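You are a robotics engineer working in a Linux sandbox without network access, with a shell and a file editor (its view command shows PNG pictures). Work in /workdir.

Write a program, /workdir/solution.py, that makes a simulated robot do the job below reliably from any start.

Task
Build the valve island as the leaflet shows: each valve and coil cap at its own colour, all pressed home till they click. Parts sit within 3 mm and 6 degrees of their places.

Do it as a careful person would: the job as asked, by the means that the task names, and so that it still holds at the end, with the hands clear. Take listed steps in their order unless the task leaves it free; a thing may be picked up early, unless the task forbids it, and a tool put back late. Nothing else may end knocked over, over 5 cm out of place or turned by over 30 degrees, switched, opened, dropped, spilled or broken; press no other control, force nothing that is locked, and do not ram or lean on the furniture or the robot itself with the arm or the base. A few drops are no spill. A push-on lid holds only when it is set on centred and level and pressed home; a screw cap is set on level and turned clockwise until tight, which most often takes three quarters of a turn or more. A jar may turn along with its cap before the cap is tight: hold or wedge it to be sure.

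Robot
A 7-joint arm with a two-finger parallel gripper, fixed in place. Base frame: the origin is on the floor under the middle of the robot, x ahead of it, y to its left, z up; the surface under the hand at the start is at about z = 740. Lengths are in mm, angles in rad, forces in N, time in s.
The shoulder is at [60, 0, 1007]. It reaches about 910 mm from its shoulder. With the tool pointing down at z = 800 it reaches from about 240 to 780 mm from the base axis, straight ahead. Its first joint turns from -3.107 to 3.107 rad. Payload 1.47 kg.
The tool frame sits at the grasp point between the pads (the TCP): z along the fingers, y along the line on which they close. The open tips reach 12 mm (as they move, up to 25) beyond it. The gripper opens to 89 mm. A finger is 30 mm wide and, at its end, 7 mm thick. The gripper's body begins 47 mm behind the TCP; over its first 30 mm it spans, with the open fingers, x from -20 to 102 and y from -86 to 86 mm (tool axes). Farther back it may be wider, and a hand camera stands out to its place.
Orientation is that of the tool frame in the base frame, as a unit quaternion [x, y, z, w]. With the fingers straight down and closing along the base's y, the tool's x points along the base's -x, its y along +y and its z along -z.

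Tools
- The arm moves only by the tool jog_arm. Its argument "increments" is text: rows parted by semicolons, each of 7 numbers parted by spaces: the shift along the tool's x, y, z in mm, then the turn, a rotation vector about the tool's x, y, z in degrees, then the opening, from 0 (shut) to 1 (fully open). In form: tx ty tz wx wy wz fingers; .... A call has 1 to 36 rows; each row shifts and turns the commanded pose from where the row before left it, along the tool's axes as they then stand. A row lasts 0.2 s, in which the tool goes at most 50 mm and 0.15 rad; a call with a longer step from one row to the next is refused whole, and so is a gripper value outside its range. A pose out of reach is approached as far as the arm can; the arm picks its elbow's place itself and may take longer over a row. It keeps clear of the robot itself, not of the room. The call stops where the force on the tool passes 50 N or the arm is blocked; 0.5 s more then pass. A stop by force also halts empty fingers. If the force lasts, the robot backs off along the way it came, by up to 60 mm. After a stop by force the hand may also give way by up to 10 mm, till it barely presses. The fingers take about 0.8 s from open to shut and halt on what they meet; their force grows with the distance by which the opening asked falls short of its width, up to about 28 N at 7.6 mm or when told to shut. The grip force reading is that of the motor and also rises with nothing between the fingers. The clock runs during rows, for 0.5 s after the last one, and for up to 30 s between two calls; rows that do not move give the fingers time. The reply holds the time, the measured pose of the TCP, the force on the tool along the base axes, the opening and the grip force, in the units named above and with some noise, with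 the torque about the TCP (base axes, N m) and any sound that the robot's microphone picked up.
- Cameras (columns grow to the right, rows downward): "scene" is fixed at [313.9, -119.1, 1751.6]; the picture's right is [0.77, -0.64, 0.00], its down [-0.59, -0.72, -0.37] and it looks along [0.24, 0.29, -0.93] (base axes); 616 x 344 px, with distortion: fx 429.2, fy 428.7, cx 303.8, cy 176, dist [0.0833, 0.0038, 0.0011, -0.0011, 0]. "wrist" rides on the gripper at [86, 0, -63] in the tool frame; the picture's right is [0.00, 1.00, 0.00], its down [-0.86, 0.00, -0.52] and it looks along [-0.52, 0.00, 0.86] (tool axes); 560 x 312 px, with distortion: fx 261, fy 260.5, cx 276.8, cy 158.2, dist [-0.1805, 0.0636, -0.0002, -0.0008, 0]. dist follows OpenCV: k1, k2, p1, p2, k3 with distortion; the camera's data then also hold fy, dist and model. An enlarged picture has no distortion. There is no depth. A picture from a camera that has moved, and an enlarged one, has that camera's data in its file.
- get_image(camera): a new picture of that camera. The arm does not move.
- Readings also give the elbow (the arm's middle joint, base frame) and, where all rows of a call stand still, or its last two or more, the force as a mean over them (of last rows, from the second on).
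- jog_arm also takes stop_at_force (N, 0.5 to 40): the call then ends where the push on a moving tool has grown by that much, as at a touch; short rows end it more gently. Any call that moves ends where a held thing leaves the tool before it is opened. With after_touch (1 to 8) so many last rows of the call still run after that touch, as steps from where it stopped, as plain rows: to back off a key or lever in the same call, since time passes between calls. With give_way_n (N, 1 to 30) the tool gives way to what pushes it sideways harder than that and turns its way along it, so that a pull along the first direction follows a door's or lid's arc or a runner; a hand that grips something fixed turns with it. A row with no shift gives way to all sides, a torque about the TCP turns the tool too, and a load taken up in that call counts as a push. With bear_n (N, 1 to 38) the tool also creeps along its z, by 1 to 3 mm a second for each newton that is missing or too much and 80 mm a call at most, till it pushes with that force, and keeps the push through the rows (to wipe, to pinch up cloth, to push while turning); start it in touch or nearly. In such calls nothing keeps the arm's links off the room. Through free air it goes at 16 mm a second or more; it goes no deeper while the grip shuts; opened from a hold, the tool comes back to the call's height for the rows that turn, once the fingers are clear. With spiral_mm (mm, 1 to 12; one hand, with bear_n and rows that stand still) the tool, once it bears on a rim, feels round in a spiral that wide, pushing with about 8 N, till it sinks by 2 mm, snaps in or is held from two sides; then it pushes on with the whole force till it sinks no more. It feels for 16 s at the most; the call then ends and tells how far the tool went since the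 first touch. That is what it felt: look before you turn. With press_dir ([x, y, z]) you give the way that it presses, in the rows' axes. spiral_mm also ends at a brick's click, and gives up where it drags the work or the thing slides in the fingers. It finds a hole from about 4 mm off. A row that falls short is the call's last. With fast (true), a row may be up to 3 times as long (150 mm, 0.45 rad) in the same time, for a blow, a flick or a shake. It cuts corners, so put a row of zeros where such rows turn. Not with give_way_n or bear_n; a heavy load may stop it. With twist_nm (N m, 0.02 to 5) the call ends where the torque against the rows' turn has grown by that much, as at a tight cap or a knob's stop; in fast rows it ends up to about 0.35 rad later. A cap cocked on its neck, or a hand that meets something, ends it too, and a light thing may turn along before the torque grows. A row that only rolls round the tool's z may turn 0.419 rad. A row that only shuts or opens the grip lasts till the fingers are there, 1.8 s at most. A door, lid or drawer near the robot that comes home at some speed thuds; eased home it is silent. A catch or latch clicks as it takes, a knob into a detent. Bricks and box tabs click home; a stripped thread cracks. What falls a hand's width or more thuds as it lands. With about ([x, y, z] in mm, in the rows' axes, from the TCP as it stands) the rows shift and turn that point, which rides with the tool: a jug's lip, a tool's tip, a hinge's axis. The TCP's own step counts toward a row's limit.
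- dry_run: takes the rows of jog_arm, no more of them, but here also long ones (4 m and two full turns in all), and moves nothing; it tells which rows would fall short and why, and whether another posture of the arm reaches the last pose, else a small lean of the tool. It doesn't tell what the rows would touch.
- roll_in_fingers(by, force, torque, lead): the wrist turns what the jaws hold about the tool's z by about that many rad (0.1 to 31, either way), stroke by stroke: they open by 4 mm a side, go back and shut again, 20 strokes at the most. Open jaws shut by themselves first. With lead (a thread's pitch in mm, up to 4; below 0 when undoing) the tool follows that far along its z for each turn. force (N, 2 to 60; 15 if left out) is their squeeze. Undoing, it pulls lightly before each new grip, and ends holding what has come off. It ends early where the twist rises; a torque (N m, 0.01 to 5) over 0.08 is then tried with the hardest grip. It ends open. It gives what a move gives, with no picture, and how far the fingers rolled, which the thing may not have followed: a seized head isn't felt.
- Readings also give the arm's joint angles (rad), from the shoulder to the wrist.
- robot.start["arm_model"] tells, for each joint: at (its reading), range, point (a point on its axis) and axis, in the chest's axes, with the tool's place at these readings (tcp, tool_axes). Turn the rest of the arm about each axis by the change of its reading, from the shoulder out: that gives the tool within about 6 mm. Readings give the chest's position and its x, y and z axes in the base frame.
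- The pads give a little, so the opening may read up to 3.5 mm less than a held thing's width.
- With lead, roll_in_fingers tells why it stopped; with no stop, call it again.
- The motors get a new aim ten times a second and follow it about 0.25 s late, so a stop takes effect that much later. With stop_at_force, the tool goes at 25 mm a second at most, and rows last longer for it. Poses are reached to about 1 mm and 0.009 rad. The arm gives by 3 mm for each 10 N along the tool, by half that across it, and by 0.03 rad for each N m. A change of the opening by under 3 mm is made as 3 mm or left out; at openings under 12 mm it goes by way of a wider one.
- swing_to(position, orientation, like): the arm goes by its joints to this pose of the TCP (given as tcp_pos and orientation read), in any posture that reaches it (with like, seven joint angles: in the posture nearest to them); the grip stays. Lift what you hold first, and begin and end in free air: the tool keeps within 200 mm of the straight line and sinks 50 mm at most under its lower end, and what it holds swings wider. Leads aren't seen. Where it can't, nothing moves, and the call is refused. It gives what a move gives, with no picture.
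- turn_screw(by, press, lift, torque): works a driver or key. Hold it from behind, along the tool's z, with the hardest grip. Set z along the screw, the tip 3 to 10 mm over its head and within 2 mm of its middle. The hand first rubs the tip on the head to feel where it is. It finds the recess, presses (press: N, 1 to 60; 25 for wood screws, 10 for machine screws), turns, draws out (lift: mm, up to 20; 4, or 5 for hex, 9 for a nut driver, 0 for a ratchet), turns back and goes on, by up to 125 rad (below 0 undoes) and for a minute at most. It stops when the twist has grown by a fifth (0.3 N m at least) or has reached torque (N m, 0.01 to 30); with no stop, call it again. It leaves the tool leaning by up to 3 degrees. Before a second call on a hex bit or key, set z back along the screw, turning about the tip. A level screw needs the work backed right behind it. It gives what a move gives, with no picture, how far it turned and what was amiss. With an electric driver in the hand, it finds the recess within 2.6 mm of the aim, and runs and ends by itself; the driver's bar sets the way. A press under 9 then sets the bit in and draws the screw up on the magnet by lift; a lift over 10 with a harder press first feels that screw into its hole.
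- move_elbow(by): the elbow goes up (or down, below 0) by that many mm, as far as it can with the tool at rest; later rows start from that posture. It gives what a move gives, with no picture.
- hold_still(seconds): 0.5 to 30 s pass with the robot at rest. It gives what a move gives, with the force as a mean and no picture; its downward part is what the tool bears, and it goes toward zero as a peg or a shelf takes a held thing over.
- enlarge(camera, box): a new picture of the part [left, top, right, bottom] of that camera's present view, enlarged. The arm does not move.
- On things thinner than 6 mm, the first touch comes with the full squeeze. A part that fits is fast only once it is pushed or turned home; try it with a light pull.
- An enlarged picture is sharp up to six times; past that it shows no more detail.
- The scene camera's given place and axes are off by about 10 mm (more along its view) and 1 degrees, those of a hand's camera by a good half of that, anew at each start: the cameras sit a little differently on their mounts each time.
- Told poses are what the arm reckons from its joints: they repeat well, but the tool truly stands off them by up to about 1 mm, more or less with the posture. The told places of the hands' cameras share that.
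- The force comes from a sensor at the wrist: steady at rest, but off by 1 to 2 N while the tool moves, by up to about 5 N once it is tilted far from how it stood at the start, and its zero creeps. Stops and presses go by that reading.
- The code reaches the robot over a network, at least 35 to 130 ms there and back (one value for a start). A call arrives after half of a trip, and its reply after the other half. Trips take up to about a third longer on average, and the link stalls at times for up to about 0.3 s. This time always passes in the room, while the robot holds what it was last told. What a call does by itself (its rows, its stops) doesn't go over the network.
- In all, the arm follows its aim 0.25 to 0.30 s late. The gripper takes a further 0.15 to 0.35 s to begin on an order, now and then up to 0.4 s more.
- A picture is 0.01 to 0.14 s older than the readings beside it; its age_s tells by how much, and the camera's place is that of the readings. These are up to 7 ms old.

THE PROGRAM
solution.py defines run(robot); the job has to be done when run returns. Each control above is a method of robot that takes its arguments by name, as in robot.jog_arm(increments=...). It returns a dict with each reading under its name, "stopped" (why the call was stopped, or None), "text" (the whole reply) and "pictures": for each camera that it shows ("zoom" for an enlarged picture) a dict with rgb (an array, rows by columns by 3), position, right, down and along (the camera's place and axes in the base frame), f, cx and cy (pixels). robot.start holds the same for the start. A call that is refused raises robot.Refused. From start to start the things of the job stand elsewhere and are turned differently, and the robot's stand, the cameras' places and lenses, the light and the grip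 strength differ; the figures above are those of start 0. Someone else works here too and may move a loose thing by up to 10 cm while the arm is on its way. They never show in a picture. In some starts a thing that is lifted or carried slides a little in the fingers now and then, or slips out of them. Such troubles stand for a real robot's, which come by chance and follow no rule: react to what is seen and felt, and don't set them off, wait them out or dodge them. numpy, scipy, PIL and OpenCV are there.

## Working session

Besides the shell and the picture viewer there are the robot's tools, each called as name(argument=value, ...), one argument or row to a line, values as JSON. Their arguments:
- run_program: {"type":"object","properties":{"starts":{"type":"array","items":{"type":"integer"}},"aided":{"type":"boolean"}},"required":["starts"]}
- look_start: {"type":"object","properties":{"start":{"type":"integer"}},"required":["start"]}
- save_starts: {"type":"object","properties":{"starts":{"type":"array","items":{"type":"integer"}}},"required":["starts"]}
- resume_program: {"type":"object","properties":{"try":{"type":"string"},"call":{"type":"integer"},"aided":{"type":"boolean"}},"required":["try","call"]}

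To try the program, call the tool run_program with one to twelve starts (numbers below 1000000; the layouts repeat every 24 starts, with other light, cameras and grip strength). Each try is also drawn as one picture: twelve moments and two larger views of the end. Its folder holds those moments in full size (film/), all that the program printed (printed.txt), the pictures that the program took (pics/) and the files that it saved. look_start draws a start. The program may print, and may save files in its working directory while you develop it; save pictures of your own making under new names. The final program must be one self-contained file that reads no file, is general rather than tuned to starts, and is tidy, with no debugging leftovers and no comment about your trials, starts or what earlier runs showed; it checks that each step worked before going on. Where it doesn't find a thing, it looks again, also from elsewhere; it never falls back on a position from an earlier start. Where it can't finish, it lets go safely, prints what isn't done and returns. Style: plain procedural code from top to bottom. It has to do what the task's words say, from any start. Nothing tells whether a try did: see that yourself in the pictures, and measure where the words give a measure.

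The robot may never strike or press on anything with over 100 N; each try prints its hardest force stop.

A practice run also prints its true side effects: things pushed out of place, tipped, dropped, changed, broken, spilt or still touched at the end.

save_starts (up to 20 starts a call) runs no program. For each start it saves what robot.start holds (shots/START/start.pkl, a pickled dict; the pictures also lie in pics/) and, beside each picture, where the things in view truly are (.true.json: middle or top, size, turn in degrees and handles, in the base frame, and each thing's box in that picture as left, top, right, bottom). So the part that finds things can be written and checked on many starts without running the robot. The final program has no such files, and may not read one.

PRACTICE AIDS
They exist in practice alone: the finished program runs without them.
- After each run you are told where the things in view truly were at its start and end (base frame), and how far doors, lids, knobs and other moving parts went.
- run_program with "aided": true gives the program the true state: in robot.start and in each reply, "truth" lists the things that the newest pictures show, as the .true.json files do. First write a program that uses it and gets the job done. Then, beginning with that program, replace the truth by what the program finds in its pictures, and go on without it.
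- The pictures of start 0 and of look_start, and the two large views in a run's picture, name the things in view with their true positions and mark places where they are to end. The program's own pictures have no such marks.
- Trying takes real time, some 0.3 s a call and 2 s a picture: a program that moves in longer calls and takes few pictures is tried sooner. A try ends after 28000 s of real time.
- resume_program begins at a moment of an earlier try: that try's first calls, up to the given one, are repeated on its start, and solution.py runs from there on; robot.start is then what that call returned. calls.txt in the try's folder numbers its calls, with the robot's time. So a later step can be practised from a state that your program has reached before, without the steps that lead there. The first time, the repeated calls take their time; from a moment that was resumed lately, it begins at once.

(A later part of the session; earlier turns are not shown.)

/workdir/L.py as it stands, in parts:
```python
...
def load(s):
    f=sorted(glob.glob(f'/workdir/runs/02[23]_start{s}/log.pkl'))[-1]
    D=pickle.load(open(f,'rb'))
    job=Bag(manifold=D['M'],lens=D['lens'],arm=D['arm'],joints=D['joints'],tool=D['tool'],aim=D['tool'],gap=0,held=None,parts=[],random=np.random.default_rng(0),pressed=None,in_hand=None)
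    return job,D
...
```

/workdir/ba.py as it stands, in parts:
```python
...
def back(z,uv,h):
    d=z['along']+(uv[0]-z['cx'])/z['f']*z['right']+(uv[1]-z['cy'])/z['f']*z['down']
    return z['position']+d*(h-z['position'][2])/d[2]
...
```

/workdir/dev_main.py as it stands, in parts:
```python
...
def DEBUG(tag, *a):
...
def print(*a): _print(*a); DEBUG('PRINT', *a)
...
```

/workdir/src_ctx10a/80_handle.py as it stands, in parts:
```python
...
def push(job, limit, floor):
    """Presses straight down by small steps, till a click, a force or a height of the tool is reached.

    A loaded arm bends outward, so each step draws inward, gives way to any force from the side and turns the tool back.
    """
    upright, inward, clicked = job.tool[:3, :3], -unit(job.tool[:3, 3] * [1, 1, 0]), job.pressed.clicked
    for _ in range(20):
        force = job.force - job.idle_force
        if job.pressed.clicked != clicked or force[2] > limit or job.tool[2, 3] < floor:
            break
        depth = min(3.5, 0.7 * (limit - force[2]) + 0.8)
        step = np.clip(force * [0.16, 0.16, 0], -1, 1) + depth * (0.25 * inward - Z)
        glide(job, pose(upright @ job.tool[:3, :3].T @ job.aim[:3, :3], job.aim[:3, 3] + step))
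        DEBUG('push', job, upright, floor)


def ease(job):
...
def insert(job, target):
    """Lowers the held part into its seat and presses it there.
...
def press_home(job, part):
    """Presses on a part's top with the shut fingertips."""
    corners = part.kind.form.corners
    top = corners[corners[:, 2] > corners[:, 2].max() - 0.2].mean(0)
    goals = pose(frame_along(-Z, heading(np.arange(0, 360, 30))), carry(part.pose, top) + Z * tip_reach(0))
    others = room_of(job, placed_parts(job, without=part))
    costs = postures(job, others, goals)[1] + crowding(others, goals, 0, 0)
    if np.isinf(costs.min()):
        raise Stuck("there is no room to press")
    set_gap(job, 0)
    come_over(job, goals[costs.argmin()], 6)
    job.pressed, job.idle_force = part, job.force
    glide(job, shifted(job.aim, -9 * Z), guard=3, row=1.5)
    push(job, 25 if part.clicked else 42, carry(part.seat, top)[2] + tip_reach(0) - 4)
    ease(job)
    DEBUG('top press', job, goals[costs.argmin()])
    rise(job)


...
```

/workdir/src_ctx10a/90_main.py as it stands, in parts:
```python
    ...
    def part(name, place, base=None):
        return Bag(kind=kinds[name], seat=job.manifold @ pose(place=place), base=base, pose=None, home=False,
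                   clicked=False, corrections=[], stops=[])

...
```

```bash
cd /workdir && cat src/90_main.py && cat src/40_move.py && cat build.sh final.sh e8.py
```

```text
# ---------------------------------------------------------------- the job

def list_parts(job):
    """The parts with their seats, in the leaflet's order, each with the part that it sits on."""
    kinds = make_kinds()

    def part(name, place, base=None):
        return Bag(kind=kinds[name], seat=job.manifold @ pose(place=place), base=base, pose=None, home=False,
                   clicked=False, corrections=[], stops=[])

    valves = [part(f"{colour} valve", (x, 0, 0)) for colour, x in STATIONS.items()]
    coils = [part("coil", (x, 10, 28), valve) for x, valve in zip(STATIONS.values(), valves)]
    caps = [part(f"{colour} cap", (x, 10, 55), coil) for (colour, x), coil in zip(STATIONS.items(), coils)]
    fittings = [part("silencer", (108, 17, 0)), part("silencer", (108, -17, 0)), part("elbow", (-112, 0, 0))]
    return valves + coils + caps + fittings


def transfer(job, part, move):
    """Takes a part to where the move leads.

    One that was pressed and is fast without a click stays: it counts as clicked if it also sits flush.
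    """
    DEBUG('move', job, part, move)
    off, pressed = misfit(part), len(part.corrections) == 3
    grip(job, part, move)
    part.clicked, part.corrections = False, []
    if pressed and withstands_pull(job):
        part.clicked = off.tilt < 3.5 and off.above < 2.5
        return let_go(job)
    rise(job)
    if move.target is None:
        set_aside(job)
    elif move.way == 0:
        insert(job, move.target)
    else:
        set_down(job, move.target)


def recover(job):
    """Gets the hand empty and into free air, and notes the poses that failed."""
    for way_down in (set_aside, set_aside, put_back, lower_and_leave):
        job.failures += [] if job.attempt is None else [job.attempt]
        job.attempt = None
        if job.held:
            set_gap(job, 0)
            if job.gap < 6:
                job.held.pose, job.held = job.taken_from, None
        with suppress(Stuck):
            rise(job)
        if job.held is None:
            break
        with suppress(Stuck):
            way_down(job)
    refresh(job)


def locate(job, part):
    """Measures a part where it was last seen; if it isn't there, looks over the whole work place again."""
    if part.pose is not None:
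        inspect(job, part)
    if part.pose is None:
        survey_again(job, part)
        if part.pose is not None:
            inspect(job, part)
    if part.pose is None:
        raise Stuck("it is nowhere to be seen")


def park(job, part):
    """Moves a part to a free spot of the table."""
    locate(job, part)
    move = plan_move(job, part, to_seat=False)
    if move:
        transfer(job, part, move)
    else:
        draw_out(job, part)


def make_way(job, part):
    """For a part that the fingers cannot get round: parks its nearest loose neighbour, or else draws it out."""
    def distance(other):
        return np.linalg.norm(other.pose[:3, 3] - part.pose[:3, 3])

    others = [other for other in job.parts if other is not part and other.pose is not None and not other.home]
    if others and min(map(distance, others)) < 100:
        park(job, min(others, key=distance))
    else:
        draw_out(job, part)


def advance(job, part):
    """One step that brings a part nearer to being home."""
    locate(job, part)
    kind, off = part.kind, misfit(part)
    DEBUG('misfit', off.aside, off.above, off.tilt, off.turn, part.clicked)
    upright = part.clicked or (off.tilt < (20 if kind.round else 10) and abs(off.turn) < 31)
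    bears = any(other.base is part for other in job.parts)
    covered = any(other.base is part and other.home for other in job.parts)
    near = off.aside < (9 if part.clicked or covered else 4)
    entered = upright and near and off.above < (kind.lead - 1 if kind.latches else 2.5)
    loose = kind.latches and not part.clicked
    leaning = kind.latches and (off.aside > 1.8 if part.base else bears and off.tilt > 2)
    if not entered or (loose and len(part.corrections) == 3):
        if covered:
            raise Stuck("it does not look right under its cap")
        move = plan_move(job, part)
        return transfer(job, part, move) if move else make_way(job, part)
    early = len(part.corrections) < 2
    if abs(off.turn) > (8 if kind.spins else 3.5) and not part.clicked and early:
        correct = turn_in_seat
    elif loose and (kind.spins or (bears and off.tilt > 3)) and straighten not in part.corrections[-1:]:
        correct = straighten
    elif loose or (leaning and early):
        correct = press_home
    else:
        correct, part.home = None, sits_well(part) or not early
    part.corrections.append(correct)
    if correct:
        correct(job, part)


def attempt(job, step, part):
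    """Carries out a step, and tells whether it worked."""
    job.attempt = None
    DEBUG('state', job)
    try:
        step(job, part)
    except (Stuck, job.robot.Refused) as trouble:
        print(f"{part.kind.name}: {trouble}")
        recover(job)
        return False
    return True


def bring_home(job, part):
    troubles = 0
    for _ in range(14):
        if part.home or troubles == 5 or (part.base and not part.base.home):
            break
        troubles += not attempt(job, advance, part)


def clear_manifold(job):
    """Parks those parts beforehand that the growing island would shut in."""
    island = room_of(job, [(part.kind.solids, part.seat) for part in job.parts])
    table = room_of(job, [])
    for part in job.parts[1:]:
        if part.pose is not None and (np.abs(carry(inverse(job.manifold), part.pose[:3, 3])[:2]) < (230, 140)).all():
            now, later = ((grip_options(job, room, part.kind, part.pose).cost + part.kind.grips.hold_cost).min()
                          for room in (table, island))
            DEBUG('shut in', part.kind.name, now, later)
            if later > min(now + 1.5, 5):
                attempt(job, park, part)


def assemble(job):
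    """Brings all parts home. Coils can still turn and stacks lean, so coils and caps are checked again at the end."""
    for part in job.parts * 2:
        bring_home(job, part)
    stacked = [part for part in job.parts if part.home and part.base]
    for _ in range(3):
        for part in stacked:
            part.home, part.corrections = False, []
            bring_home(job, part)
        if all(part.home and not any(part.corrections) for part in stacked):
            break


def set_up(job):
    """Finds the manifold, maps the table and finds the parts. False if the manifold could not be made out."""
    for manifold in sightings(job):
        job.manifold = manifold
        try:
            views = first_look(job)
        except Stuck as trouble:
            print(f"manifold: {trouble}")
            continue
        job.balance = colour_balance(job, views)
        map_table(job, [develop(job, view) for view in views])
        job.parts = list_parts(job)
        survey(job, views)
        return True
    return False


def stand_clear(job):
    """Takes the hand high over the table, to the first station that it can reach."""
    next(visit(job, [(0, -90, 90), *OVERVIEW], 0), None)


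def run(robot):
    job = begin(robot)
    if not set_up(job):
        print("Nothing is done: the manifold is nowhere in sight.")
        return
    clear_manifold(job)
    assemble(job)
    stand_clear(job)
    left = [part.kind.name for part in job.parts if not (part.home and sits_well(part))]
    print(f"Not done: {', '.join(left)}" if left else "The valve island is built.")


# ---------------------------------------------------------------- moving

def listen(job, reply):
    """A click, however late it comes, is that of the part last pressed. With a pop, a part comes loose again."""
    for sound in re.findall("snap|click|pop", reply["text"]) if job.pressed else ():
        if sound == "pop":
            loosened = job.held or job.pressed
            loosened.clicked = loosened.home = False
        else:
            job.pressed.clicked = True
    return reply


def note(job, reply):
    """Takes in the readings of a reply."""
    job.tool = pose(Rotation.from_quat(reply["orientation"]).as_matrix(), reply["tcp_pos"])
    job.joints = np.array(reply["joint angles"])
    job.gap, job.force = reply["finger_gap"], np.array(reply["contact_force"])
    DEBUG('reply', job, reply)
    return listen(job, reply)


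def jog(job, steps, **options):
    rows = [[*step[:3], *np.degrees(step[3:]), job.opening] for step in steps]
    text = ";".join(" ".join(f"{value:.4f}" for value in row) for row in rows)
    return note(job, job.robot.jog_arm(increments=text, **options))


def set_gap(job, gap):
    job.opening = float(np.clip(gap / FULL_GAP, 0, 1))
    jog(job, np.zeros((1, 6)))


def glide(job, goal, guard=None, row=30.0):
    """Straight on from the commanded pose to goal. False if a touch of guard newtons ended it early."""
    start, whole = job.aim, step_between(job.aim, goal)
    length = np.linalg.norm(whole[:3])
    count = int(np.clip(max(length / row, np.linalg.norm(whole[3:]) / 0.1) + 1, 1, 36))
    way = [nudged(start, whole * share) for share in np.linspace(0, 1, count + 1)]
    options = {"stop_at_force": guard} if guard else {}
    stopped = jog(job, [step_between(a, b) for a, b in zip(way, way[1:])], **options)["stopped"]
    share = step_between(start, job.tool)[:3] @ whole[:3] / max(length, 1) ** 2 if stopped else 1
    job.aim = nudged(start, whole * share)
    return not stopped


def postures(job, room, goals):
    """For each tool pose the best posture that keeps off the room, and its cost (inf: there is none)."""
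    joints, costs = np.zeros((len(goals), 7)), np.full(len(goals), np.inf)
    bearing = np.arctan2(goals[:, 1, 3], goals[:, 0, 3])
    for swivel in (0, 0.7, -0.7):
        open_ = np.flatnonzero(np.isinf(costs))
        if len(open_):
            seeds = np.tile([0, 0.3, swivel, 1.6, 0, 1.2, 0], (len(open_), 1))
            seeds[:, 0] = bearing[open_] - 0.7 * swivel
            seeds[:, 6] = bearing[open_] - np.arctan2(goals[open_, 0, 1], -goals[open_, 1, 1])
            joints[open_], good = solve_joints(job.arm, goals[open_], seeds, swivel)
            if room is not None:
                good &= arm_intrusion(job, room, joints[open_]) < 0
            costs[open_[good]] = 0.5 * abs(swivel) + 0.02 * (joints[open_[good]][:, [4, 6]] ** 2).sum(1)
    return joints, costs


def outline(gap, kind=None, in_hand=None):
    """Points on the hand and on a part that it holds, in the tool's frame."""
    points = hand_shape(*[round(gap / 4) * 4] * 2).points
    return points if kind is None else np.concatenate([points, carry(in_hand, kind.rough.faces.at)])


def outline_points(job):
    return outline(job.gap, job.held and job.held.kind, job.in_hand)


def way_is_free(job, start, end):
    """Whether a swing keeps off the room; if it begins too near, it must lead away."""
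    joints = np.linspace(start, end, int(np.abs(end - start).max() / 0.025) + 2)
    hand = intrusion(job.room, arm_frames(job.arm, joints)[2], outline_points(job), SWING)
    lifts = np.array([hand, arm_intrusion(job, job.room, joints)])
    return (lifts < np.maximum(np.minimum.accumulate(lifts, axis=1), 0) + 3).all() and lifts[:, -1].max() < 3


def follow(job, poses):
    """Jogs slowly through tool poses, in place of a swing that the arm has refused."""
    for goal in poses:
        if not glide(job, goal, guard=15) or np.linalg.norm(job.tool[:3, 3] - goal[:3, 3]) > 8:
            raise Stuck("the arm cannot get there")


def swing(job, joints, goal=None):
    """Along the straight way in joint space to a posture; in halves where the way is long or strays far."""
    way = arm_frames(job.arm, np.linspace(job.joints, joints, 15))[2]
    places, goal = way[:, :3, 3], way[-1] if goal is None else goal
    stray = np.linalg.norm(places - np.linspace(places[0], places[-1], 15), axis=1).max()
    sag = min(places[0, 2], places[-1, 2]) - places[:, 2].min()
    if stray > 130 or sag > 30 or np.abs(joints - job.joints).max() > 2.8:
        swing(job, (job.joints + joints) / 2)
        way = arm_frames(job.arm, np.linspace(job.joints, joints, 15))[2]
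    try:
        reply = job.robot.swing_to(position=goal[:3, 3].tolist(), like=joints.tolist(),
                                   orientation=Rotation.from_matrix(goal[:3, :3]).as_quat().tolist())
    except job.robot.Refused as refusal:
        DEBUG('refused', job.joints, joints)
        if job.held is None:
            raise Stuck(f"a swing was refused: {refusal}")
        return follow(job, [*way[2:-1:2], goal])
    job.aim = goal
    if note(job, reply)["stopped"]:
        job.aim = job.tool
        raise Stuck(f"a swing was stopped: {reply['stopped']}")


def travel(job, goal, joints):
    """Through free air to a tool pose and its posture, by the lowest way that keeps off the room."""
    def detours(tool, posture):
        inward = -unit(tool[:3, 3] * [1, 1, 0]) * max(0, np.linalg.norm(tool[:2, 3]) - 450)
        poses = shifted(tool, np.array([50 * Z, 110 * Z, 60 * Z + inward / 2, 180 * Z + inward]))
        found, good = solve_joints(job.arm, poses, posture, margin=0.4)
        return [(0, [])] + [(k + 1, [found[k]]) for k in np.flatnonzero(good)]

    high_up = pose(frame_along(-Z, heading(np.arange(0, 360, 90))), carry(job.manifold, [0, -170, 220]))
    middles = [(0, [])] + [(5, [posture]) for posture in postures(job, None, high_up)[0]]
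    firsts, lasts = detours(job.tool, job.joints), detours(goal, joints)
    ways = [(a + b + c, [job.joints, *first, *middle, *last, joints])
            for a, first in firsts for b, middle in middles for c, last in lasts]
    is_free = cache(lambda start, end: way_is_free(job, np.array(start), np.array(end)))
    for _, way in sorted(ways, key=lambda entry: entry[0]):
        if all(is_free(tuple(a), tuple(b)) for a, b in zip(way, way[1:])):
            for posture in way[1:-1]:
                swing(job, posture)
            return swing(job, joints, goal)
    DEBUG('no way', job.joints.round(2).tolist(), joints.round(2).tolist())
    raise Stuck("no free way leads there")


def way_out(job, tool, points):
    """How the hand gets from a low pose into free air: straight up, then off a wall if need be.

    Gives these two poses and the posture at the last one, or None if the arm cannot do it.
    """
    inward = unit((carry(job.manifold, [0, -200, 0]) - tool[:3, 3]) * [1, 1, 0])
    low, cost = postures(job, job.room, tool[None])
    for away in (0, 15, 30, 60) if np.isfinite(cost[0]) else ():
        poses = shifted(tool, away * inward + np.arange(0, 200, 5)[:, None] * Z)
        for entry in poses[intrusion(job.room, poses, points, SWING) < -2][:9:4]:
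            above = shifted(entry, -away * inward)
            joints, good = solve_joints(job.arm, np.array([above, entry]), low[0], margin=0.4)
            if good.all() and arm_intrusion(job, job.room, joints[1:])[0] < 0:
                return Bag(above=above, entry=entry, joints=joints[1])
    return None
#!/bin/bash
# build.sh [try call [experiment file]]
cd /workdir; cat src/[0-9]*.py dev_main.py $3 > solution.py; [ -n "$1" ] && echo "RESUME = ('$1', $2)" >> solution.py; python3 -c "import ast;ast.parse(open('solution.py').read())"; wc -l solution.py
#!/bin/bash
cd /workdir; cat src/[0-9]*.py | grep -v '^ *DEBUG(' > ${1:-solution.py}; python3 -c "import ast;ast.parse(open('${1:-solution.py}').read())"; wc -l ${1:-solution.py}; grep -c DEBUG ${1:-solution.py}

def experiment(job):
    part = job.parts[WHICH]
    bring_home(job, part)
    print(part.kind.name, part.home, part.clicked, sits_well(part))
WHICH = 8
```

```bash
cd /workdir && cat lg.sh rg.sh; ls; ls tries 2>/dev/null | tail -12; ./lg.sh 057_start259 | grep -n -i -A28 "green cap" | sed -n 1,90p
```

```text
#!/bin/bash
# lg.sh run [pattern] : compact log
sed -e "s/stops so far[^;]*//" -e 's/stopped in row \([0-9]*\): the force on the tool changed by as much as was asked.*/TOUCH\1/; s/; the commanded pose.*//; s/the tool went since the first touch: /went/; s/stopped in row [0-9]*: it sank and bears again, or is held from two sides/SANK/; s/ [0-9]*s\]/]/; s/  reply: jog_arm//; s/  */ /g' runs/$1/log.txt | grep -v "^\[[0-9]*\] \[.*TOUCH[0-9]*$" | cut -c1-200
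#!/bin/bash
./lg.sh $1 | awk -v a=$2 -v b=$3 '{n=substr($1,2)+0} n>=a && n<=b' | cut -c1-150
L.py
R.py
ba.py
build.sh
caps.pkl
dev_main.py
drop_test.py
e1.py
e2.py
e3.py
e4.py
e5.py
e6.py
e7.py
e8.py
em.py
final.sh
final_a.py
final_b.py
fit0.py
fits
lg.sh
lib0.py
meas.py
mem.sh
mont.py
o0.txt
o1.txt
old
par.sh
pics
plan_test.py
rg.sh
roll2.py
roll_test.py
runs
shots
slips.py
slips2.py
slips3.py
sm.py
solution.py
solution_029.py
src
src_ctx10a
src_ctx4
src_ctx5
src_ctx6
src_ctx7
src_ctx8
src_ctx9
start0
sub.py
survey_test.py
t.py
t1.py
t2.py
t3.py
t4.py
t5.py
t6.py
t68.py
t68b.py
t68c.py
t68d.py
t68e.py
t68f.py
t7.py
t70.py
t71.py
t72.py
t8.py
t80.py
t81.py
t82.py
t83.py
t9.py
t90.py
t91.py
t92.py
t93.py
t94.py
t95.py
t96.py
tr.py
v
yaw.py
5:[64] shut in: green cap 1.5 1.5
6-[64] shut in: yellow cap 1.3 1.3
7-[64] shut in: silencer 1.9 2.4
8-[64] shut in: elbow 2.5 inf
9-[72] inspect: elbow n3 c0.89 e0.57 
10-[72] move: elbow cost 9.3 axis [ 0. -0. 1.] lean 16/21 w37.0 open 46.0 way 35 at [-128. -97. -22.]
11-[76] glance: elbow n1 c0.91 e0.54 near 0.54 far 0.55 moved [-0.1 0.1 -0.1 -0. 0. 0. ]
12-[80] grip: gap 36.8 for 37.0 slack [-0.2 -0. 0.9 -0. -0. 0. ] F[0.2, 0.2, 0.3]
13-[84] glance: elbow n1 c0.91 e0.43 near 0.43 far 0.52 moved [-0. 0.2 0. 0.1 0. -0. ]
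14-[86] set down at: 1.2
15-[94] inspect: green valve n3 c0.95 e0.58 
16-[94] misfit: 223.8 -26.6 110.4 -75.3 False
17-[94] move: green valve cost 5.6 axis [ 0. -1. 0.] lean 6/15 w53.7 open 62.0 way 18 at [-231. -141. -8.]
18-[98] glance: green valve n1 c0.97 e0.49 near 0.49 far 0.56 moved [-0.3 0.3 0.1 0.1 0.2 -0.1]
19-[102] grip: gap 54.1 for 53.7 slack [ 0.2 0. -0.1 -0. 0.1 0. ] F[0.4, -0.3, 0.2]
20-[106] glance: green valve n1 c0.97 e0.58 near 0.58 far 0.62 moved [-0.3 0. -0. 0.1 0.2 -0. ]
21-[108] set down at: 0.4
22-[117] inspect: green valve n3 c0.95 e0.50 
23-[117] misfit: 219.1 -34.2 89.6 -118.9 False
24-[117] move: green valve cost 3.0 axis [-0. 1. -0.] lean 30/60 w53.7 open 62.0 way 0 at [ -99. -218. -20.]
25-[122] glance: green valve n1 c0.92 e0.53 near 0.53 far 0.52 moved [-0.1 -0.2 0.1 -0.2 0. 0.1]
26-[126] grip: gap 54.1 for 53.7 slack [ 0.2 0. -0.1 0. -0. -0. ] F[-0.2, -0.2, 0.6]
27-[132] glance: green valve n1 c0.83 e0.52 near 0.52 far 0.56 moved [-0.1 -0.2 0.2 -0.1 -0.1 0. ]
28-[134] lowered: [-0.2 -0.1 8.9] F[0.6, 0.0, -0.2] gap 54.1 TOUCH4
29-[135] push: h 10.5 xy [ 674.4 -211.6] d [-0.7 -0.2 -2.6] F[ 1. -0.2 3.9] T[-0.03, -0.04, 0.11] rot [ 0.1 -0.3 0.4]
30-[136] push: h 9.0 xy [ 674.3 -211.5] d [-1.3 -0. -4.6] F[ 0.3 -0.1 7.3] T[0.0, -0.03, 0.24] rot [ 0. -0.2 0.3]
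31-[137] push: h 8.6 xy [ 674.3 -211.4] d [-2.1 0.1 -7.7] F[-0.6 -0.7 11.7] T[0.07, -0.06, 0.48] rot [ 0.1 -0.4 0.2]
32-[138] push: h 8.2 xy [ 674.3 -211.5] d [ -3. 0.3 -10.8] F[-1.4 0.5 15.7] T[0.12, -0.1, 0.48] rot [-0.1 -0.5 0.2]
33-[139] push: h 6.8 xy [ 674.5 -211.4] d [ -4. 0.5 -11.8] F[ 0.5 -1. 16. ] T[0.13, -0.18, 0.66] rot [-0.1 -0.1 -0.1]
--
185:[537] inspect: green cap n3 c0.99 e0.58 
186-[537] misfit: 246.6 -77.3 2.4 0 False
187:[537] move: green cap cost 1.5 axis [1. 0. 0.] lean 2/0 w19.0 open 28.0 way 0 at [173. -50. -22.]
188:[543] glance: green cap n1 c0.98 e0.51 near 0.51 far 0.52 moved [-0.1 0.1 -0.1 0. 0. 0. ]
189-[547] grip: gap 18.9 for 19.0 slack [-0.3 -0. -0.3 0. 0. -0. ] F[0.8, 0.8, 0.1]
190:[552] glance: green cap n1 c0.95 e0.55 near 0.55 far 0.58 moved [ 0.1 0. 0.1 -0. 0. -0. ]
191-[554] lowered: [-0.2 0.1 6.6] F[0.4, 1.3, 0.8] gap 18.9 TOUCH6
192-[555] push: h 4.9 xy [ 687.7 -202.7] d [ 0.1 -0.1 0.7] F[ 0.3 -0.1 0.1] T[-0.14, 0.14, 0.03] rot [-0. -0.1 0. ]
193-[556] push: h 4.1 xy [ 687.6 -203. ] d [-0.6 0.5 -2. ] F[ 0.8 -0.4 2.8] T[-0.1, 0.11, 0.01] rot [-0. -0.3 -0.1]
194-[557] push: h 3.9 xy [ 687.7 -203.1] d [-1.4 0.7 -5.3] F[-0.5 -0.3 6.3] T[-0.12, 0.16, 0.01] rot [-0.2 -0.4 -0.1]
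195-[558] push: h 3.9 xy [ 687.9 -203.1] d [-2.5 0.9 -8.8] F[-0.4 0. 10.9] T[-0.14, 0.18, 0.01] rot [-0.1 0.1 -0.1]
196-[559] push: h 3.7 xy [ 687.8 -203.2] d [ -3.3 1.3 -12.1] F[ 0.2 0.3 13.5] T[-0.14, 0.12, 0.02] rot [-0.1 -0.6 0.5]
197-[560] push: h 3.6 xy [ 688. -203.4] d [ -4.3 1.8 -15.5] F[-0.3 0.2 17. ] T[-0.12, 0.08, 0.03] rot [ 0.2 -0.3 -0. ]
198-[561] push: h 3.5 xy [ 688. -202.9] d [ -4.7 1.4 -16.9] F[-0.3 -0.1 19.1] T[-0.19, 0.06, 0.02] rot [-0.4 -0.2 -0.1]
199-[562] push: h 3.3 xy [ 688.1 -202.9] d [ -5.7 1.7 -20.2] F[-1.2 1. 22.5] T[-0.18, 0.04, 0.02] rot [ 0.1 -0.2 0. ]
200-[563] push: h 2.1 xy [ 688. -202.7] d [ -6.6 1.9 -22.5] F[ 1.3 -0.3 23.5] T[-0.16, -0.1, 0.02] rot [ 0.1 -0.1 0. ]
201-[564] push: h -1.8 xy [ 687.6 -203. ] d [ -6.9 2.4 -22.1] F[ 0.9 0.1 24.2] T[-0.13, -0.09, 0.03] rot [ 0.1 -0.1 0. ]
202-[564] pressed: [ 0.8 -0.9 -4.3] F[1.9, 1.1, 24.6] gap 18.9 
203-[565] eased: [1.9 2.2 1.6] [ 0.4 0.2 -0.3 0. 0. -0. ]
204-[566] [0.4, 0.4, 1.0] heard: snap
205:[574] inspect: green cap n3 c0.99 e0.64 
206-[574] misfit: 0.3 1.2 1.2 0 True
207-[580] inspect: blue cap n3 c0.99 e0.61 
208-[580] misfit: 259.7 -77.4 0.7 0 False
209-[580] move: blue cap cost 1.4 axis [ 1. 0. -0.] lean 1/0 w19.0 open 26.0 way 0 at [236. -22. -22.]
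210-[584] glance: blue cap n1 c0.99 e0.56 near 0.56 far 0.58 moved [-0.1 0.1 -0. 0. 0. -0. ]
211-[588] grip: gap 18.9 for 19.0 slack [ 0.1 0. -0. -0. 0. 0. ] F[0.9, 0.7, 0.6]
212-[592] glance: blue cap n1 c0.98 e0.57 near 0.57 far 0.57 moved [-0.1 0.1 -0. 0. 0. -0. ]
213-[594] lowered: [0.1 0. 1.6] F[0.8, 0.8, 1.1] gap 18.9 TOUCH7
214-[595] push: h 4.0 xy [ 669.4 -237.3] d [-0.7 0.3 -3.4] F[-0.1 0.5 3.5] T[-0.11, 0.11, 0.01] rot [-0.2 -0.6 0. ]
215-[596] push: h 3.9 xy [ 669.5 -237.5] d [-1.6 0.9 -6.8] F[0.5 0.7 8.4] T[-0.05, 0.19, 0.02] rot [ 0.1 -0.1 -0. ]
216-[597] push: h 3.9 xy [ 669.5 -237.4] d [ -2.4 1.2 -10.3] F[ 0. -0.1 10.5] T[-0.09, 0.14, 0.02] rot [-0.3 -0.2 0. ]
217-[598] push: h 3.8 xy [ 669.5 -237.3] d [ -3.2 1.4 -13.7] F[-1. -0.4 15.1] T[-0.07, 0.2, 0.02] rot [-0.3 -0.3 0. ]
218-[599] push: h 3.7 xy [ 669.5 -237.6] d [ -4. 1.8 -16.4] F[-0.9 0.9 18.1] T[-0.09, 0.24, 0.03] rot [ 0.4 -0.3 -0. ]
219-[600] [-1.0, 1.7, 22.5] heard: snap
220-[600] push: h 2.6 xy [ 669.2 -237.3] d [ -4.7 2. -18.8] F[-1.9 1. 21.9] T[-0.07, 0.26, 0.01] rot [-0.1 -0.1 -0. ]
221-[600] pressed: [ 0.2 -0.2 0.1] F[-1.0, 1.7, 22.5] gap 18.9 heard: snap
222-[601] eased: [1.1 1. 1. ] [-0. -0.1 0. -0. -0. 0. ]
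223-[610] inspect: blue cap n3 c0.99 e0.67 
224-[610] misfit: 0.6 0.1 0.9 0 True
225-[616] inspect: red cap n3 c1.00 e0.66 
226-[616] misfit: 281.2 -77.2 1.2 0 False
227-[616] move: red cap cost 1.5 axis [ 1. 0. -0.] lean 1/0 w19.0 open 28.0 way 0 at [298. -44. -22.]
228-[620] glance: red cap n1 c0.99 e0.61 near 0.61 far 0.61 moved [ 0. 0.1 0. 0. 0. -0. ]
229-[624] grip: gap 18.9 for 19.0 slack [-0.1 -0. -0. -0. 0. 0. ] F[0.7, 0.7, 0.6]
230-[628] glance: red cap n1 c0.97 e0.58 near 0.58 far 0.57 moved [ 0.1 0.2 0.1 0. -0. 0. ]
231-[630] lowered: [-0.6 -0.1 7.2] F[0.6, 0.9, 0.2] gap 18.9 TOUCH6
232-[631] push: h 7.7 xy [ 626.3 -264.9] d [-0.4 0. -1.5] F[ 1.8 -0.5 1. ] T[-0.2, 0.08, 0.01] rot [-0. -0.2 -0. ]
233-[632] push: h 4.3 xy [ 625.7 -265.1] d [-0.3 0.5 -1.6] F[ 1.3 -1.3 2.9] T[-0.17, 0.07, 0.01] rot [-0.1 -0.2 -0. ]
--
390:[1018] inspect: green cap n3 c0.99 e0.64 
391-[1018] misfit: 0.2 1.0 0.4 0 True
392-[1024] inspect: blue cap n3 c1.00 e0.68 
393-[1024] misfit: 0.4 0.1 0.7 0 True
394-[1031] inspect: red cap n3 c1.00 e0.66 
395-[1031] misfit: 0.4 0.4 1.6 0 True
396-[1037] inspect: yellow cap n3 c0.99 e0.72 
397-[1037] misfit: 0.3 0.3 1.0 0 True
398-[1038] PRINT: The valve island is built.
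```

```bash
cd /workdir && cat src/10_base.py src/20_kit.py && cat dev_main.py
```

```text
"""Builds the valve island: four valves, four coils, four caps, two silencers and the inlet elbow.

The wrist camera is calibrated on the manifold's holes, and each part is found by fitting its shape to the pictures.
A part goes to its seat by the cheapest grip that keeps clear of the room, by way of the table where it has to be
taken anew, and is pressed till it clicks. It counts as home once the camera has measured it there.
"""

import re
from contextlib import suppress
from functools import cache
from types import SimpleNamespace as Bag

import cv2
import numpy as np
from scipy import ndimage
from scipy.linalg import block_diag
from scipy.optimize import least_squares
from scipy.spatial import ConvexHull
from scipy.spatial.transform import Rotation

X, Y, Z = np.eye(3)


class Stuck(Exception):
    """A step that did not work out; the caller tries it another way or gives up."""


# ---------------------------------------------------------------- poses (4 x 4 matrices, mm)

def unit(v):
    v = np.asarray(v, float)
    return v / np.maximum(np.linalg.norm(v, axis=-1, keepdims=True), 1e-9)


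def pose(rotation=np.eye(3), place=(0, 0, 0)):
    """One pose, or a stack of them, from rotation matrices and places."""
    rotation, place = np.asarray(rotation, float), np.asarray(place, float)
    out = np.zeros(np.broadcast_shapes(rotation.shape[:-2], place.shape[:-1]) + (4, 4))
    out[..., :3, :3], out[..., :3, 3], out[..., 3, 3] = rotation, place, 1
    return out


def turn(axis, degrees):
    return Rotation.from_rotvec(np.radians(degrees)[..., None] * unit(axis)).as_matrix()


def inverse(p):
    back = np.swapaxes(p[..., :3, :3], -1, -2)
    return pose(back, -(back @ p[..., :3, 3:])[..., 0])


def carry(p, points):
    """Points given in the frame of p (or of each p of a stack), in the outer frame."""
    points = np.asarray(points, float)
    if points.ndim == 1:
        return p[..., :3, :3] @ points + p[..., :3, 3]
    return points @ np.swapaxes(p[..., :3, :3], -1, -2) + p[..., None, :3, 3]


def shifted(p, shift):
    return pose(p[..., :3, :3], p[..., :3, 3] + shift)


def nudged(p, step):
    """p shifted by step[:3] and turned by the rotation vector step[3:], both in its own axes."""
    return p @ pose(Rotation.from_rotvec(step[3:]).as_matrix(), step[:3])


def step_between(a, b):
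    """The step with which nudged() takes a to b."""
    d = inverse(a) @ b
    return np.r_[d[:3, 3], Rotation.from_matrix(d[:3, :3]).as_rotvec()]


def frame_along(z, x):
    """The rotation with this z axis whose x axis lies nearest to x."""
    z = unit(z)
    y = unit(np.cross(z, x))
    return np.stack([np.cross(y, z), y, np.broadcast_to(z, y.shape)], axis=-1)


def heading(degrees):
    angle = np.radians(degrees)
    return np.stack([np.cos(angle), np.sin(angle), 0 * angle], axis=-1)


def bearing_of(vector):
    return np.degrees(np.arctan2(vector[..., 1], vector[..., 0]))


def grid(*axes):
    return np.stack(np.meshgrid(*axes, indexing="ij"), axis=-1).reshape(-1, len(axes)).astype(float)


# ---------------------------------------------------------------- the kit, as drawn in the leaflet
# The manifold's frame: origin on its top face, x to the right, y to the back, z up.
# A part's frame lies likewise when it is seated, with its origin on the face that it sits on.

NOMINAL_TABLE = 740.0
MANIFOLD_HEIGHT = 32.0
STATIONS = {"green": -66.0, "blue": -22.0, "red": 22.0, "yellow": 66.0}
HOLES = np.array([(x, y, 0) for x in STATIONS.values() for y in (-16, 16)]
                 + [(-112, 0, 0), (108, -17, 0), (108, 17, 0)], float)


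def peg(diameter, y=0):
    return marked(lathe("brass", [(-9, diameter - 2), (-8, diameter), (1, diameter)], (0, y, 0)), thin=True)


def hole(diameter, z, outward, place=(0, 0, 0)):
    return lathe("hole", [(z - outward, diameter), (z + outward * 0.1, diameter)], place)


def manifold_solids():
    stickers = [block(colour, (x - 20, x + 20), ys, zs) for colour, x in STATIONS.items()
                for ys, zs in (((-47, -34), (-30, -27.9)), ((-32.1, -31), (-19, -3)))]
    screws = [lathe("steel", [(-30, 9), (-24, 9)], place) for place in grid((-120, 114), (-40, 40), (0,))]
    holes = [hole(diameter, 0, 1, place) for place, diameter in zip(HOLES, [6.5, 10.5] * 4 + [10.5, 8.5, 8.5])]
    return [block("alloy", (-132, 126), (-32, 32), (-31, 0)), block("board", (-132, 126), (-48, 48), (-32, -28)),
            *stickers, *screws, *holes]


def board_solids():
    """The board with rails for the valves, and the one with pins for coils and caps."""
    def posts(diameter, height, places):
        return [lathe("white", [(1, diameter), (height, diameter)], (x, y, 0)) for x, y in places]

    plate = block("board", (-76, 76), (-122, 122), (0, 9))
    rails = [block("white", (x - 3, x + 3), (y - 24, y + 24), (1, 20))
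             for x, y in grid((-45.5, -26.5, 26.5, 45.5), (12, -78))]
    return ([plate, *rails, *posts(21, 21, [(0, 94)])],
            [plate, *posts(7.5, 18, grid((-36, 36), (30, 92))), *posts(19, 21, [(0, -90), (50, -90)]),
             *posts(5, 15, [(-50, -32), (0, -32), (50, -32), (-50, -90)])])


def valve_solids(colour):
    return [block(colour, (-11.9, 11.9), (-26.8, 26.8), (0.2, 27.9)), peg(5.5, -16), peg(9.4, 16),
            lathe("steel", [(26, 8.4), (54.2, 8.4)], (0, 10, 0)),
            lathe("steel", [(54, 6.2), (62.2, 6.2), (63, 4.6)], (0, 10, 0)),
            lathe("brass", [(26, 12.7), (32, 12.7)], (0, -18, 0), sides=6),
            lathe("navy", [(26, 9), (36, 9)], (0, -18, 0)), block("label", (-10, 10), (-26.9, -26), (15, 24))]


def coil_solids():
    blades = [marked(block("steel", (x - 2.3, x + 2.3), (13, 19.5), (z - 0.4, z + 0.4)), thin=True)
              for x, z in ((0, 19), (-6, 10), (6, 10))]
    return [block("black", (-12, 12), (-14, 14), (0, 26)), hole(9.6, 26, 1), hole(9.6, 0, -1), *blades,
            block("label", (-10, 10), (-14.1, -13), (9.3, 19))]


def cap_solids(colour):
    countersink, bore = lathe(colour, [(-0.1, 9.2), (1, 9.2)]), lathe(colour, [(-0.15, 6.4), (1, 6.4)])
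    return [lathe(colour, [(0, 18.8), (11, 18.8), (14, 15.6)]), countersink, bore]


def silencer_solids():
    return [peg(8), lathe("brass", [(0, 17.3), (7, 17.3)], sides=6), lathe("bronze", [(6, 14.8), (26, 12), (27, 10)])]


def elbow_solids():
    collet = marked(lathe("navy", [(10, 12), (23, 12)], (0, 0, 19.5), -Y), springy=True)
    return [peg(10), lathe("brass", [(0, 19.6), (6, 19.6)], sides=6), lathe("black", [(5, 16), (26, 16), (28, 12)]),
            lathe("black", [(0, 13.3), (20.2, 13.3)], (0, 0, 19.5), -Y), collet]

import pickle, time, traceback, copy
LOG = open('log.txt', 'w'); REC = []; SPY = [None]; T0 = time.time()
def tname(n): return {'coil':'solenoid coil','elbow':'inlet elbow','silencer':'bronze silencer'}.get(n,n.replace(' cap',' coil cap'))
def vs(kind, P):
    T = [t for t in SPY[0].truth if t['name'] == tname(kind.name)]
    if P is None or not T: return ''
    c = carry(P, kind.middle if kind.name == 'coil' else kind.form.middle); t = min(T, key=lambda t: np.linalg.norm(c - t['centre']))
    return f"err{(c - t['centre']).round(1)} tilt {np.degrees(np.arccos(P[2,2].clip(-1,1))):.0f}/{t['tilt']} yaw {bearing_of(P[:3,0]):.0f}/{t['yaw']:.0f}"
def short(r): return ' ; '.join(l for l in r['text'].split('\n') if not l.startswith(('clock','tcp_pos','orient','contact_f','mean f','torque','finger_','joint','elbow','chest')))[:200]
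def leanof(T): return round(float(np.degrees(np.arccos(-T[2,2].clip(-1,1)))))
def deg(s): return np.r_[s[:3], np.degrees(s[3:])].round(1)
def DEBUG(tag, *a):
    np.set_printoptions(suppress=True, linewidth=200)
    if tag == 'cal': return
    if tag == 'reply': a[0].reply = a[1]; return
    if tag == 'state':
        job = a[0]; st = {k: v for k, v in vars(job).items() if k not in ('robot', 'parts', 'pressed', 'room', 'cal', 'reply', 'standing', 'ground', 'foreign', 'fixtures')}
        REC.append(Bag(tag=tag, call=SPY[0].n, job=copy.deepcopy(st), parts=[{k: [c and c.__name__ for c in v] if k == 'corrections' else v for k, v in vars(p).items() if k not in ('kind', 'fit', 'base', 'seat')} for p in job.parts])); return
    if tag == 'survey':
        job = a[0]; s = 'missing ' + str([p.kind.name for p in job.parts if p.pose is None])
        REC.append(Bag(tag=tag, call=SPY[0].n, manifold=job.manifold, fixtures=job.fixtures, foreign=np.packbits(job.foreign), balance=job.balance, arm=job.arm, lens=job.lens, parts=[(p.kind.name, p.pose) for p in job.parts]))
    elif tag in ('inspect', 'glance'):
        job, part, views, best = a[:4]
        s = f'{part.kind.name} n{len(views)} c{best.colours:.2f} e{best.edges:.2f} {vs(part.kind, best.pose)}'
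        if tag == 'glance': s += f' near {a[5].edges:.2f} far {a[6].edges:.2f} moved {deg(step_between(job.tool, best.pose @ inverse(a[4]) @ job.tool))}' + (' FAR' if best is a[6] else '')
        REC.append(Bag(tag=tag, call=SPY[0].n, name=part.kind.name, pose=best.pose, before=a[4] if a[4:] else part.pose, truth=list(SPY[0].truth), index=[p is part for p in job.parts].index(True), parts=[(p.kind.name, p.pose) for p in job.parts], held=job.held is not None,
                       views=[Bag(png=cv2.imencode('.jpg', v.rgb[..., ::-1], [1, 92])[1], f=v.f, centre=v.centre, pose=v.pose, tool=v.tool, gap=v.gap) for v in views]))
    elif tag == 'move':
        job, part, m = a; s = f'{part.kind.name} cost {m.cost:.1f} axis {m.grip[:3,1].round(1)} lean {leanof(m.start@m.grip)}/{None if m.target is None else leanof(m.target@m.grip)} w{m.width:.1f} open {m.opening} way {m.way} at {carry(inverse(job.manifold), m.start[:3,3]).round()}'
        REC.append(Bag(tag=tag, call=SPY[0].n, name=part.kind.name, move=m))
    elif tag == 'grip':
        job, part, m, slack = a; s = f'gap {job.gap} for {m.width:.1f} slack {deg(slack)} F{job.reply["contact_force"]}'
    elif tag == 'push':
        job, up, floor = a; s = f'h {job.tool[2,3]-floor:.1f} xy {job.tool[:2,3].round(1)} d {(job.aim[:3,3]-job.tool[:3,3]).round(1)} F{(job.force-job.idle_force).round(1)} T{job.reply["torque"]} rot {np.degrees(Rotation.from_matrix(job.tool[:3,:3] @ up.T).as_rotvec()).round(1)}'
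    elif tag in ('lowered', 'pressed', 'top press', 'felt'):
        job, tool = a; s = f'{(job.manifold[:3,:3].T @ (job.tool[:3,3] - tool[:3,3])).round(1)} F{job.reply["contact_force"]} gap {job.gap} {short(job.reply)}'
    else: s = ' '.join(str(np.round(x, 1) if isinstance(x, (float, np.ndarray)) else x) for x in a)
    LOG.write(f'[{SPY[0].n} {time.time()-T0:.0f}s] {tag}: {s}\n'); LOG.flush()
_print = print
def print(*a): _print(*a); DEBUG('PRINT', *a)
class Spy:
    def __init__(s, r): s.r = r; s.truth = []; s.n = 0
    def __getattr__(s, n):
        a = getattr(s.r, n)
        if n in ('start', 'Refused'): return a
        def f(**k):
            out = a(**k); s.n += 1
            t = out.get('truth')
            if t and n == 'enlarge': s.truth = t['things'] if isinstance(t, dict) else t
            if n != 'enlarge' and (out.get('stopped') or 'heard' in out['text']): DEBUG('  reply', n, out.get('contact_force'), short(out))
            return out
        return f
def restore(robot):
    old = pickle.load(open(f'/workdir/runs/{RESUME[0]}/rec.pkl', 'rb'))
    S = [e for e in old if e.tag == 'survey'][0]; st = [e for e in old if e.tag == 'state' and e.call == RESUME[1]][0]; REC.append(S)
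    job = Bag(robot=robot, **{'pressed': None, **st.job}); robot.n = RESUME[1]; job.fixtures = S.fixtures
    f = np.unpackbits(S.foreign).reshape(1160, -1).astype(bool); job.foreign = np.pad(f, ((0, 0), (0, MAP_SIZE[1] - f.shape[1])), 'edge')
    note_heights(job)
    job.parts = list_parts(job)
    for p, q in zip(job.parts, st.parts):
        vars(p).update(q)
        if isinstance(p.corrections, int): p.corrections = [None] * p.corrections
        p.corrections = [c and globals()[c] for c in p.corrections]
    refresh(job)
    return job
_run = globals().get('run')
def run(robot):
    SPY[0] = robot = Spy(robot)
    try:
        if 'RESUME' in globals():
            job = restore(robot); globals().get('experiment', assemble)(job)
        else: _run(robot)
    except Exception:
        print(traceback.format_exc())
    pickle.dump(REC, open('rec.pkl', 'wb'))
```

```bash
cd /workdir && cat sub.py && python3 - <<'E'
from sub import *
import re
def rep(f,a,b):
    s=open(f).read(); assert s.count(a)==1,(f,a,s.count(a)); open(f,'w').write(s.replace(a,b))
rep('src/40_move.py','loosened.clicked = loosened.home = False','loosened.clicked = loosened.firm = loosened.home = False')
rep('src/80_handle.py','''    A loaded arm bends outward, so each step draws inward, gives way to any force from the side and turns the tool back.
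    """''','''    A loaded arm bends outward, so each step draws inward, gives way to any force from the side and turns the tool back.
    A tool that ends near the lowest height has slid along the part, and then a click does not prove that it is firm.
    """''')
rep('src/80_handle.py','''        DEBUG('push', job, upright, floor)
''','''        DEBUG('push', job, upright, floor)
    job.pressed.firm = job.pressed.clicked and job.tool[2, 3] > floor + 1.2
''')
rep('src/80_handle.py','push(job, 25 if part.clicked else 42,','push(job, 25 if part.firm else 42,')
rep('src/90_main.py','clicked=False, corrections=[], stops=[])','clicked=False, firm=False, corrections=[], stops=[])')
rep('src/90_main.py','''    leaning = kind.latches and (off.aside > 1.8 if part.base else bears and off.tilt > 2)
''','''    leaning = off.aside > 1.8 if part.base else bears and off.tilt > 2
    doubtful = kind.latches and (leaning or not part.firm)
''')
rep('src/90_main.py','elif loose or (leaning and early):','elif loose or (doubtful and early):')
rep('src/90_main.py',"off.tilt, off.turn, part.clicked)","off.tilt, off.turn, part.clicked, part.firm)")
rep('dev_main.py',"        vars(p).update(q)\n","        vars(p).update(q); p.firm = q.get('firm', p.clicked)\n")
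E
for r in 057_start257 057_start258 057_start259 057_start260 057_start261 057_start262; do echo == $r; ./lg.sh $r | grep -E "move: .*way 0|pressed:|top press|straightened|heard" | grep -v "^\[[0-9]*\] \[" | awk '{printf "%s | ", substr($0,1,60)} END{print ""}' | sed 's/cost[^|]*|/:/g; s/F\[[^]]*, \([-0-9.]*\)\]/F\1/g; s/gap [0-9.]* *//g; s/\[[0-9]*\] //g' | cut -c1-1500; done; python3 - <<'E'
import pickle,sys
sys.path.insert(0,'/workdir')
R=pickle.load(open('/workdir/runs/057_start259/rec.pkl','rb'))
print([e.call for e in R if e.tag=='state'])
E
```

```text
def sub(f,a,b):
    f='/workdir/src/'+f
    s=open(f).read(); assert s.count(a)==1,(f,s.count(a),a); open(f,'w').write(s.replace(a,b))
def between(f,a,b,new):
    f='/workdir/src/'+f
    s=open(f).read(); i=s.index(a); j=s.index(b,i+1) if b else len(s); open(f,'w').write(s[:i]+new+s[j:])
== 057_start257
move: green valve : pressed: [ 1.4 0.3 -4.9] F22.0 | move: blue valve : move: blue valve : pressed: [-0.3 0.2 -2.5] F9.8 hea | move: red valve : pressed: [ 0.4 0. -1.8] F21.9 he | move: yellow valve : pressed: [0.3 0.3 1.5] F10.1 hear | move: coil : pressed: [ 0.1 -0.1 -0.1] F11.6 | move: coil : pressed: [-0.1 0.5 -0.3] F11.8 | move: coil : pressed: [ 0.2 -0. -0.4] F11.7 | move: coil : pressed: [-0.1 0.2 0.1] F12.0 | move: green cap : pressed: [ 0.3 -0.1 -0.5] F12.7 h | move: blue cap : pressed: [-0.1 -0.1 0.1] F15.8 | move: red cap : pressed: [-0.1 -0.2 -0.3] F13.5 | move: yellow cap : pressed: [-0.4 0.6 0.4] F17.0 hea | move: silencer : pressed: [-0.6 -0.2 1. ] F1.9 | straightened: [ 0.9 0.5 -0.9] [-0.04, 0.04, 0.04] [-0. | top press: [-0.5 -0.4 -1.7] F-0.6 | move: silencer : pressed: [ 0.3 -0.9 0.4] F3.2 | straightened: [ 0.1 0.1 -0.5] [0.02, 0.17, 0.03] [-0.  | top press: [ 0.1 0.4 -1.3] F-0.2 | move: elbow :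 pressed: [ 0.5 -0.4 -0.7] F5.9 | straightened: [ 2. -0.1 -0.7] [0.03, 0.1, 0.02] [-0.3  | 
== 057_start258
move: green valve : pressed: [-0.8 -0.2 0.6] F12.8 hea | move: blue valve : pressed: [-0. -0.1 -2.4] F17.1 he | move: red valve : pressed: [ 1.6 -0.6 -2.3] F24.9 h | move: yellow valve : pressed: [ 3.4 0. -2.4] F37.9 | straightened: [ 1.6 0. -0.3] [0.08, 0.07, -0.01] [ 0.  | move: coil : pressed: [0. 0.1 0.4] F12.6 | move: coil : pressed: [ 0.1 -0.1 -0.4] F11.6 | move: coil : pressed: [ 0.1 -0. 0.4] F11.9 | move: coil : pressed: [-0.5 -0. -0.1] F11.3 | move: green cap : pressed: [-0. -0.6 -3.7] F23.7 | top press: [-0.5 0.7 -1.6] F0.2 | move: blue cap : pressed: [ 0.2 -1.1 0.3] F14.0 h | move: red cap : pressed: [-0.3 -0. -0.1] F16.7 | move: yellow cap : pressed: [-0.3 0.3 -3.6] F25.6 he | move: silencer : move: silencer : pressed: [0.1 0.1 0.4] F4.7 | straightened: [-0.1 0.6 -0.3] [-0.05, 0.03, 0.02] [-0. | top press: [-0.3 0.5 -1.5] F0.3 | move: silencer : pressed: [-2.4 1.2 -1.5] F9.4 | straightened: [-0.2 0.5 -0.5] [-0.03, 0.04, 0.01] [-0. | move: elbow : pressed: [-0.4 -0.9 -0.1] F4.2 | straightened: [ 0. -0.1 -0.5] [0.0, 0.02, 0.01] [-0.1  | 
== 057_start259
move: green valve : pressed: [-0.3 -0.4 -0.2] F15.3 | move: blue valve : pressed: [ 0.3 -0.2 -0.4] F18.1 | move: red valve : pressed: [-0.4 -0. 0.2] F20.9 he | move: yellow valve : pressed: [ 0.1 -0. -0.6] F17.6 h | move: coil : move: coil : pressed: [-0.1 -0.1 0.4] F15.0 | move: coil : pressed: [-0. -0.1 0.3] F12.9 | move: coil : pressed: [ 0.1 0.4 -0.1] F13.6 | move: coil : pressed: [0. 0. 0.5] F12.3 | move: green cap : pressed: [ 0.8 -0.9 -4.3] F24.6 | move: blue cap : pressed: [ 0.2 -0.2 0.1] F22.5 h | move: red cap : pressed: [ 0.9 -0.2 0.5] F12.9 he | move: yellow cap : pressed: [ 0.4 -0.2 -2.1] F23.5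 h | move: silencer : pressed: [-0.1 0.4 1. ] F4.4 | straightened: [ 1.4 2.2 -0.1] [-0.15, 0.11, 0.03] [ 0. | top press: [-0.2 0.1 -1.6] F0.4 | move: silencer : pressed: [ 0.6 -0.3 0.5] F3.9 | straightened: [ 0.3 0.9 -0.4] [-0.13, 0.2, 0.02] [ 0.3 | top press: [ 0.4 0.2 -1.1] F0.1 | move: elbow : pressed: [-0.5 0.2 0.3] F5.0 | straightened: [ 1.3 0.8 -0.6] [-0.13, 0.22, 0.03] [-0. | 
== 057_start260
move: green valve : pressed: [ 0.3 0.1 -2.1] F24.8 he | top press: [-3.1 1.1 -0.1] F0.8 | move: blue valve : pressed: [ 0.2 -0.3 0.1] F21.1 he | move: red valve : pressed: [ 0.1 -0.5 -0.8] F18.3 | move: yellow valve : pressed: [-0.1 -0.3 0.2] F10.3 he | move: coil : pressed: [-0.4 0.4 0.1] F12.9 | move: coil : pressed: [-0.4 0.3 -0.2] F14.4 | move: coil : pressed: [0.1 0.4 0.1] F13.8 | move: coil : pressed: [-0.3 -0.3 0.1] F12.9 | move: green cap : pressed: [-0.2 0.8 -0.3] F22.9 | move: blue cap : pressed: [ 0.1 0.3 -3.1] F22.4 | top press: [-0.9 0.4 -1.6] F1.0 | move: red cap : pressed: [-0.2 -0.2 0.2] F17.1 he | move: yellow cap : pressed: [ 0.2 -0.1 -0.3] F15.4 h | move: silencer : pressed: [0.1 0.1 0.3] F5.7 | straightened: [1. 1.3 0.8] [-0.12, 0.17, -0.01] [-0.3  | move: silencer : pressed: [ 0. -0.3 0.4] F6.0 | straightened: [0.4 0.3 0. ] [-0.02, 0.05, -0.03] [-0.6 | top press: [ 0.8 0.7 -1.9] F2.8 | move: elbow : pressed: [ 0.2 -1.3 0.1] F6.3 | straightened: [2. 1.7 0.5] [-0.01, 0.19, -0.02] [-0.2  | 
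== 057_start261
move: green valve : pressed: [-0.1 0.1 -3.1] F24.6 | straightened: [-0.1 0.8 0.4] [0.03, 0.06, 0.0] [-0.1 0 | move: blue valve : pressed: [ 0.4 0. -1.6] F26.1 hea | move: red valve : move: red valve : pressed: [-0.1 -0.2 0. ] F18.8 he | move: yellow valve : pressed: [ 0.3 -0.1 0.2] F12.8 he | move: coil : pressed: [ 0. -0.1 -0.1] F11.8 | move: coil : pressed: [0.1 0.1 0.3] F12.6 | move: coil : pressed: [ 0.1 -0. -0.4] F12.9 | move: coil : pressed: [-0.1 -0.1 -0.4] F11.9 | move: green cap : pressed: [0.2 0.3 0.2] F17.2 hea | move: blue cap : pressed: [ 0.1 0.2 -0.2] F18.3 h | move: red cap : pressed: [-0.5 0.2 0.1] F14.5 he | move: yellow cap : pressed: [-0.3 -0.6 1. ] F22.6 he | move: silencer : pressed: [0. 0.2 0.6] F4.5 | straightened: [-0.4 -0.4 0.5] [0.05, -0.06, 0.01] [-0. | top press: [-0.1 0.1 -1.9] F0.9 | move: silencer : pressed: [-0.2 0.2 0. ] F4.8 | straightened: [-0.5 -0.4 0.6] [0.04, -0.06, 0.01] [ 0. | move: elbow : pressed: [ 0. -0.1 0.3] F5.4 | straightened: [-2.1 -2.3 1.8] [-0.11, -0.04, -0.03] [- | 
== 057_start262
move: green valve : pressed: [-0.4 0.2 -2.2] F16.0 hea | move: blue valve : pressed: [-0.3 0. -1.7] F17.2 hea | move: red valve : pressed: [-0.1 -0.2 -0.5] F18.4 h | move: yellow valve : pressed: [-0.3 0.2 -2.2] F20.8 he | move: coil : pressed: [-0.2 0.1 -0.1] F12.7 | move: coil : pressed: [-0. 0.3 0. ] F12.6 | move: coil : pressed: [0.1 0.1 0.4] F14.2 | move: coil : pressed: [-0.1 -0.2 0.3] F12.0 | move: green cap : pressed: [-0.1 -0.6 0.6] F14.1 he | move: blue cap : pressed: [-0.4 -0.2 -1.7] F23.5 | move: red cap : pressed: [-0.4 -0.2 0.1] F21.6 he | move: yellow cap : pressed: [-0.2 -0.2 0.3] F16.3 h | move: silencer : pressed: [-0.1 0.5 0.2] F5.6 | straightened: [ 0.1 -0.6 0.5] [0.1, 0.06, 0.0] [-0.4 - | top press: [ 0.1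 -0.1 -1.6] F1.0 | move: silencer : pressed: [ 0.9 -0.8 -0.1] F5.8 | straightened: [ 1.1 -0.1 0.1] [0.04, 0.05, 0.0] [-0.2  | top press: [-0.2 0.3 -1.8] F2.7 | move: elbow : pressed: [-0.2 -1.2 0.3] F4.3 | straightened: [ 1.6 -0.6 -0.3] [0.03, 0.06, 0.0] [-0.  | 
[64, 88, 110, 144, 150, 184, 192, 224, 258, 264, 288, 319, 326, 338, 414, 421, 447, 453, 485, 491, 523, 531, 567, 574, 603, 610, 638, 645, 676, 683, 709, 736, 757, 765, 789, 817, 846, 866, 874, 898, 920, 951, 977, 985, 992, 998, 1006, 1012, 1018, 1024, 1031]
```

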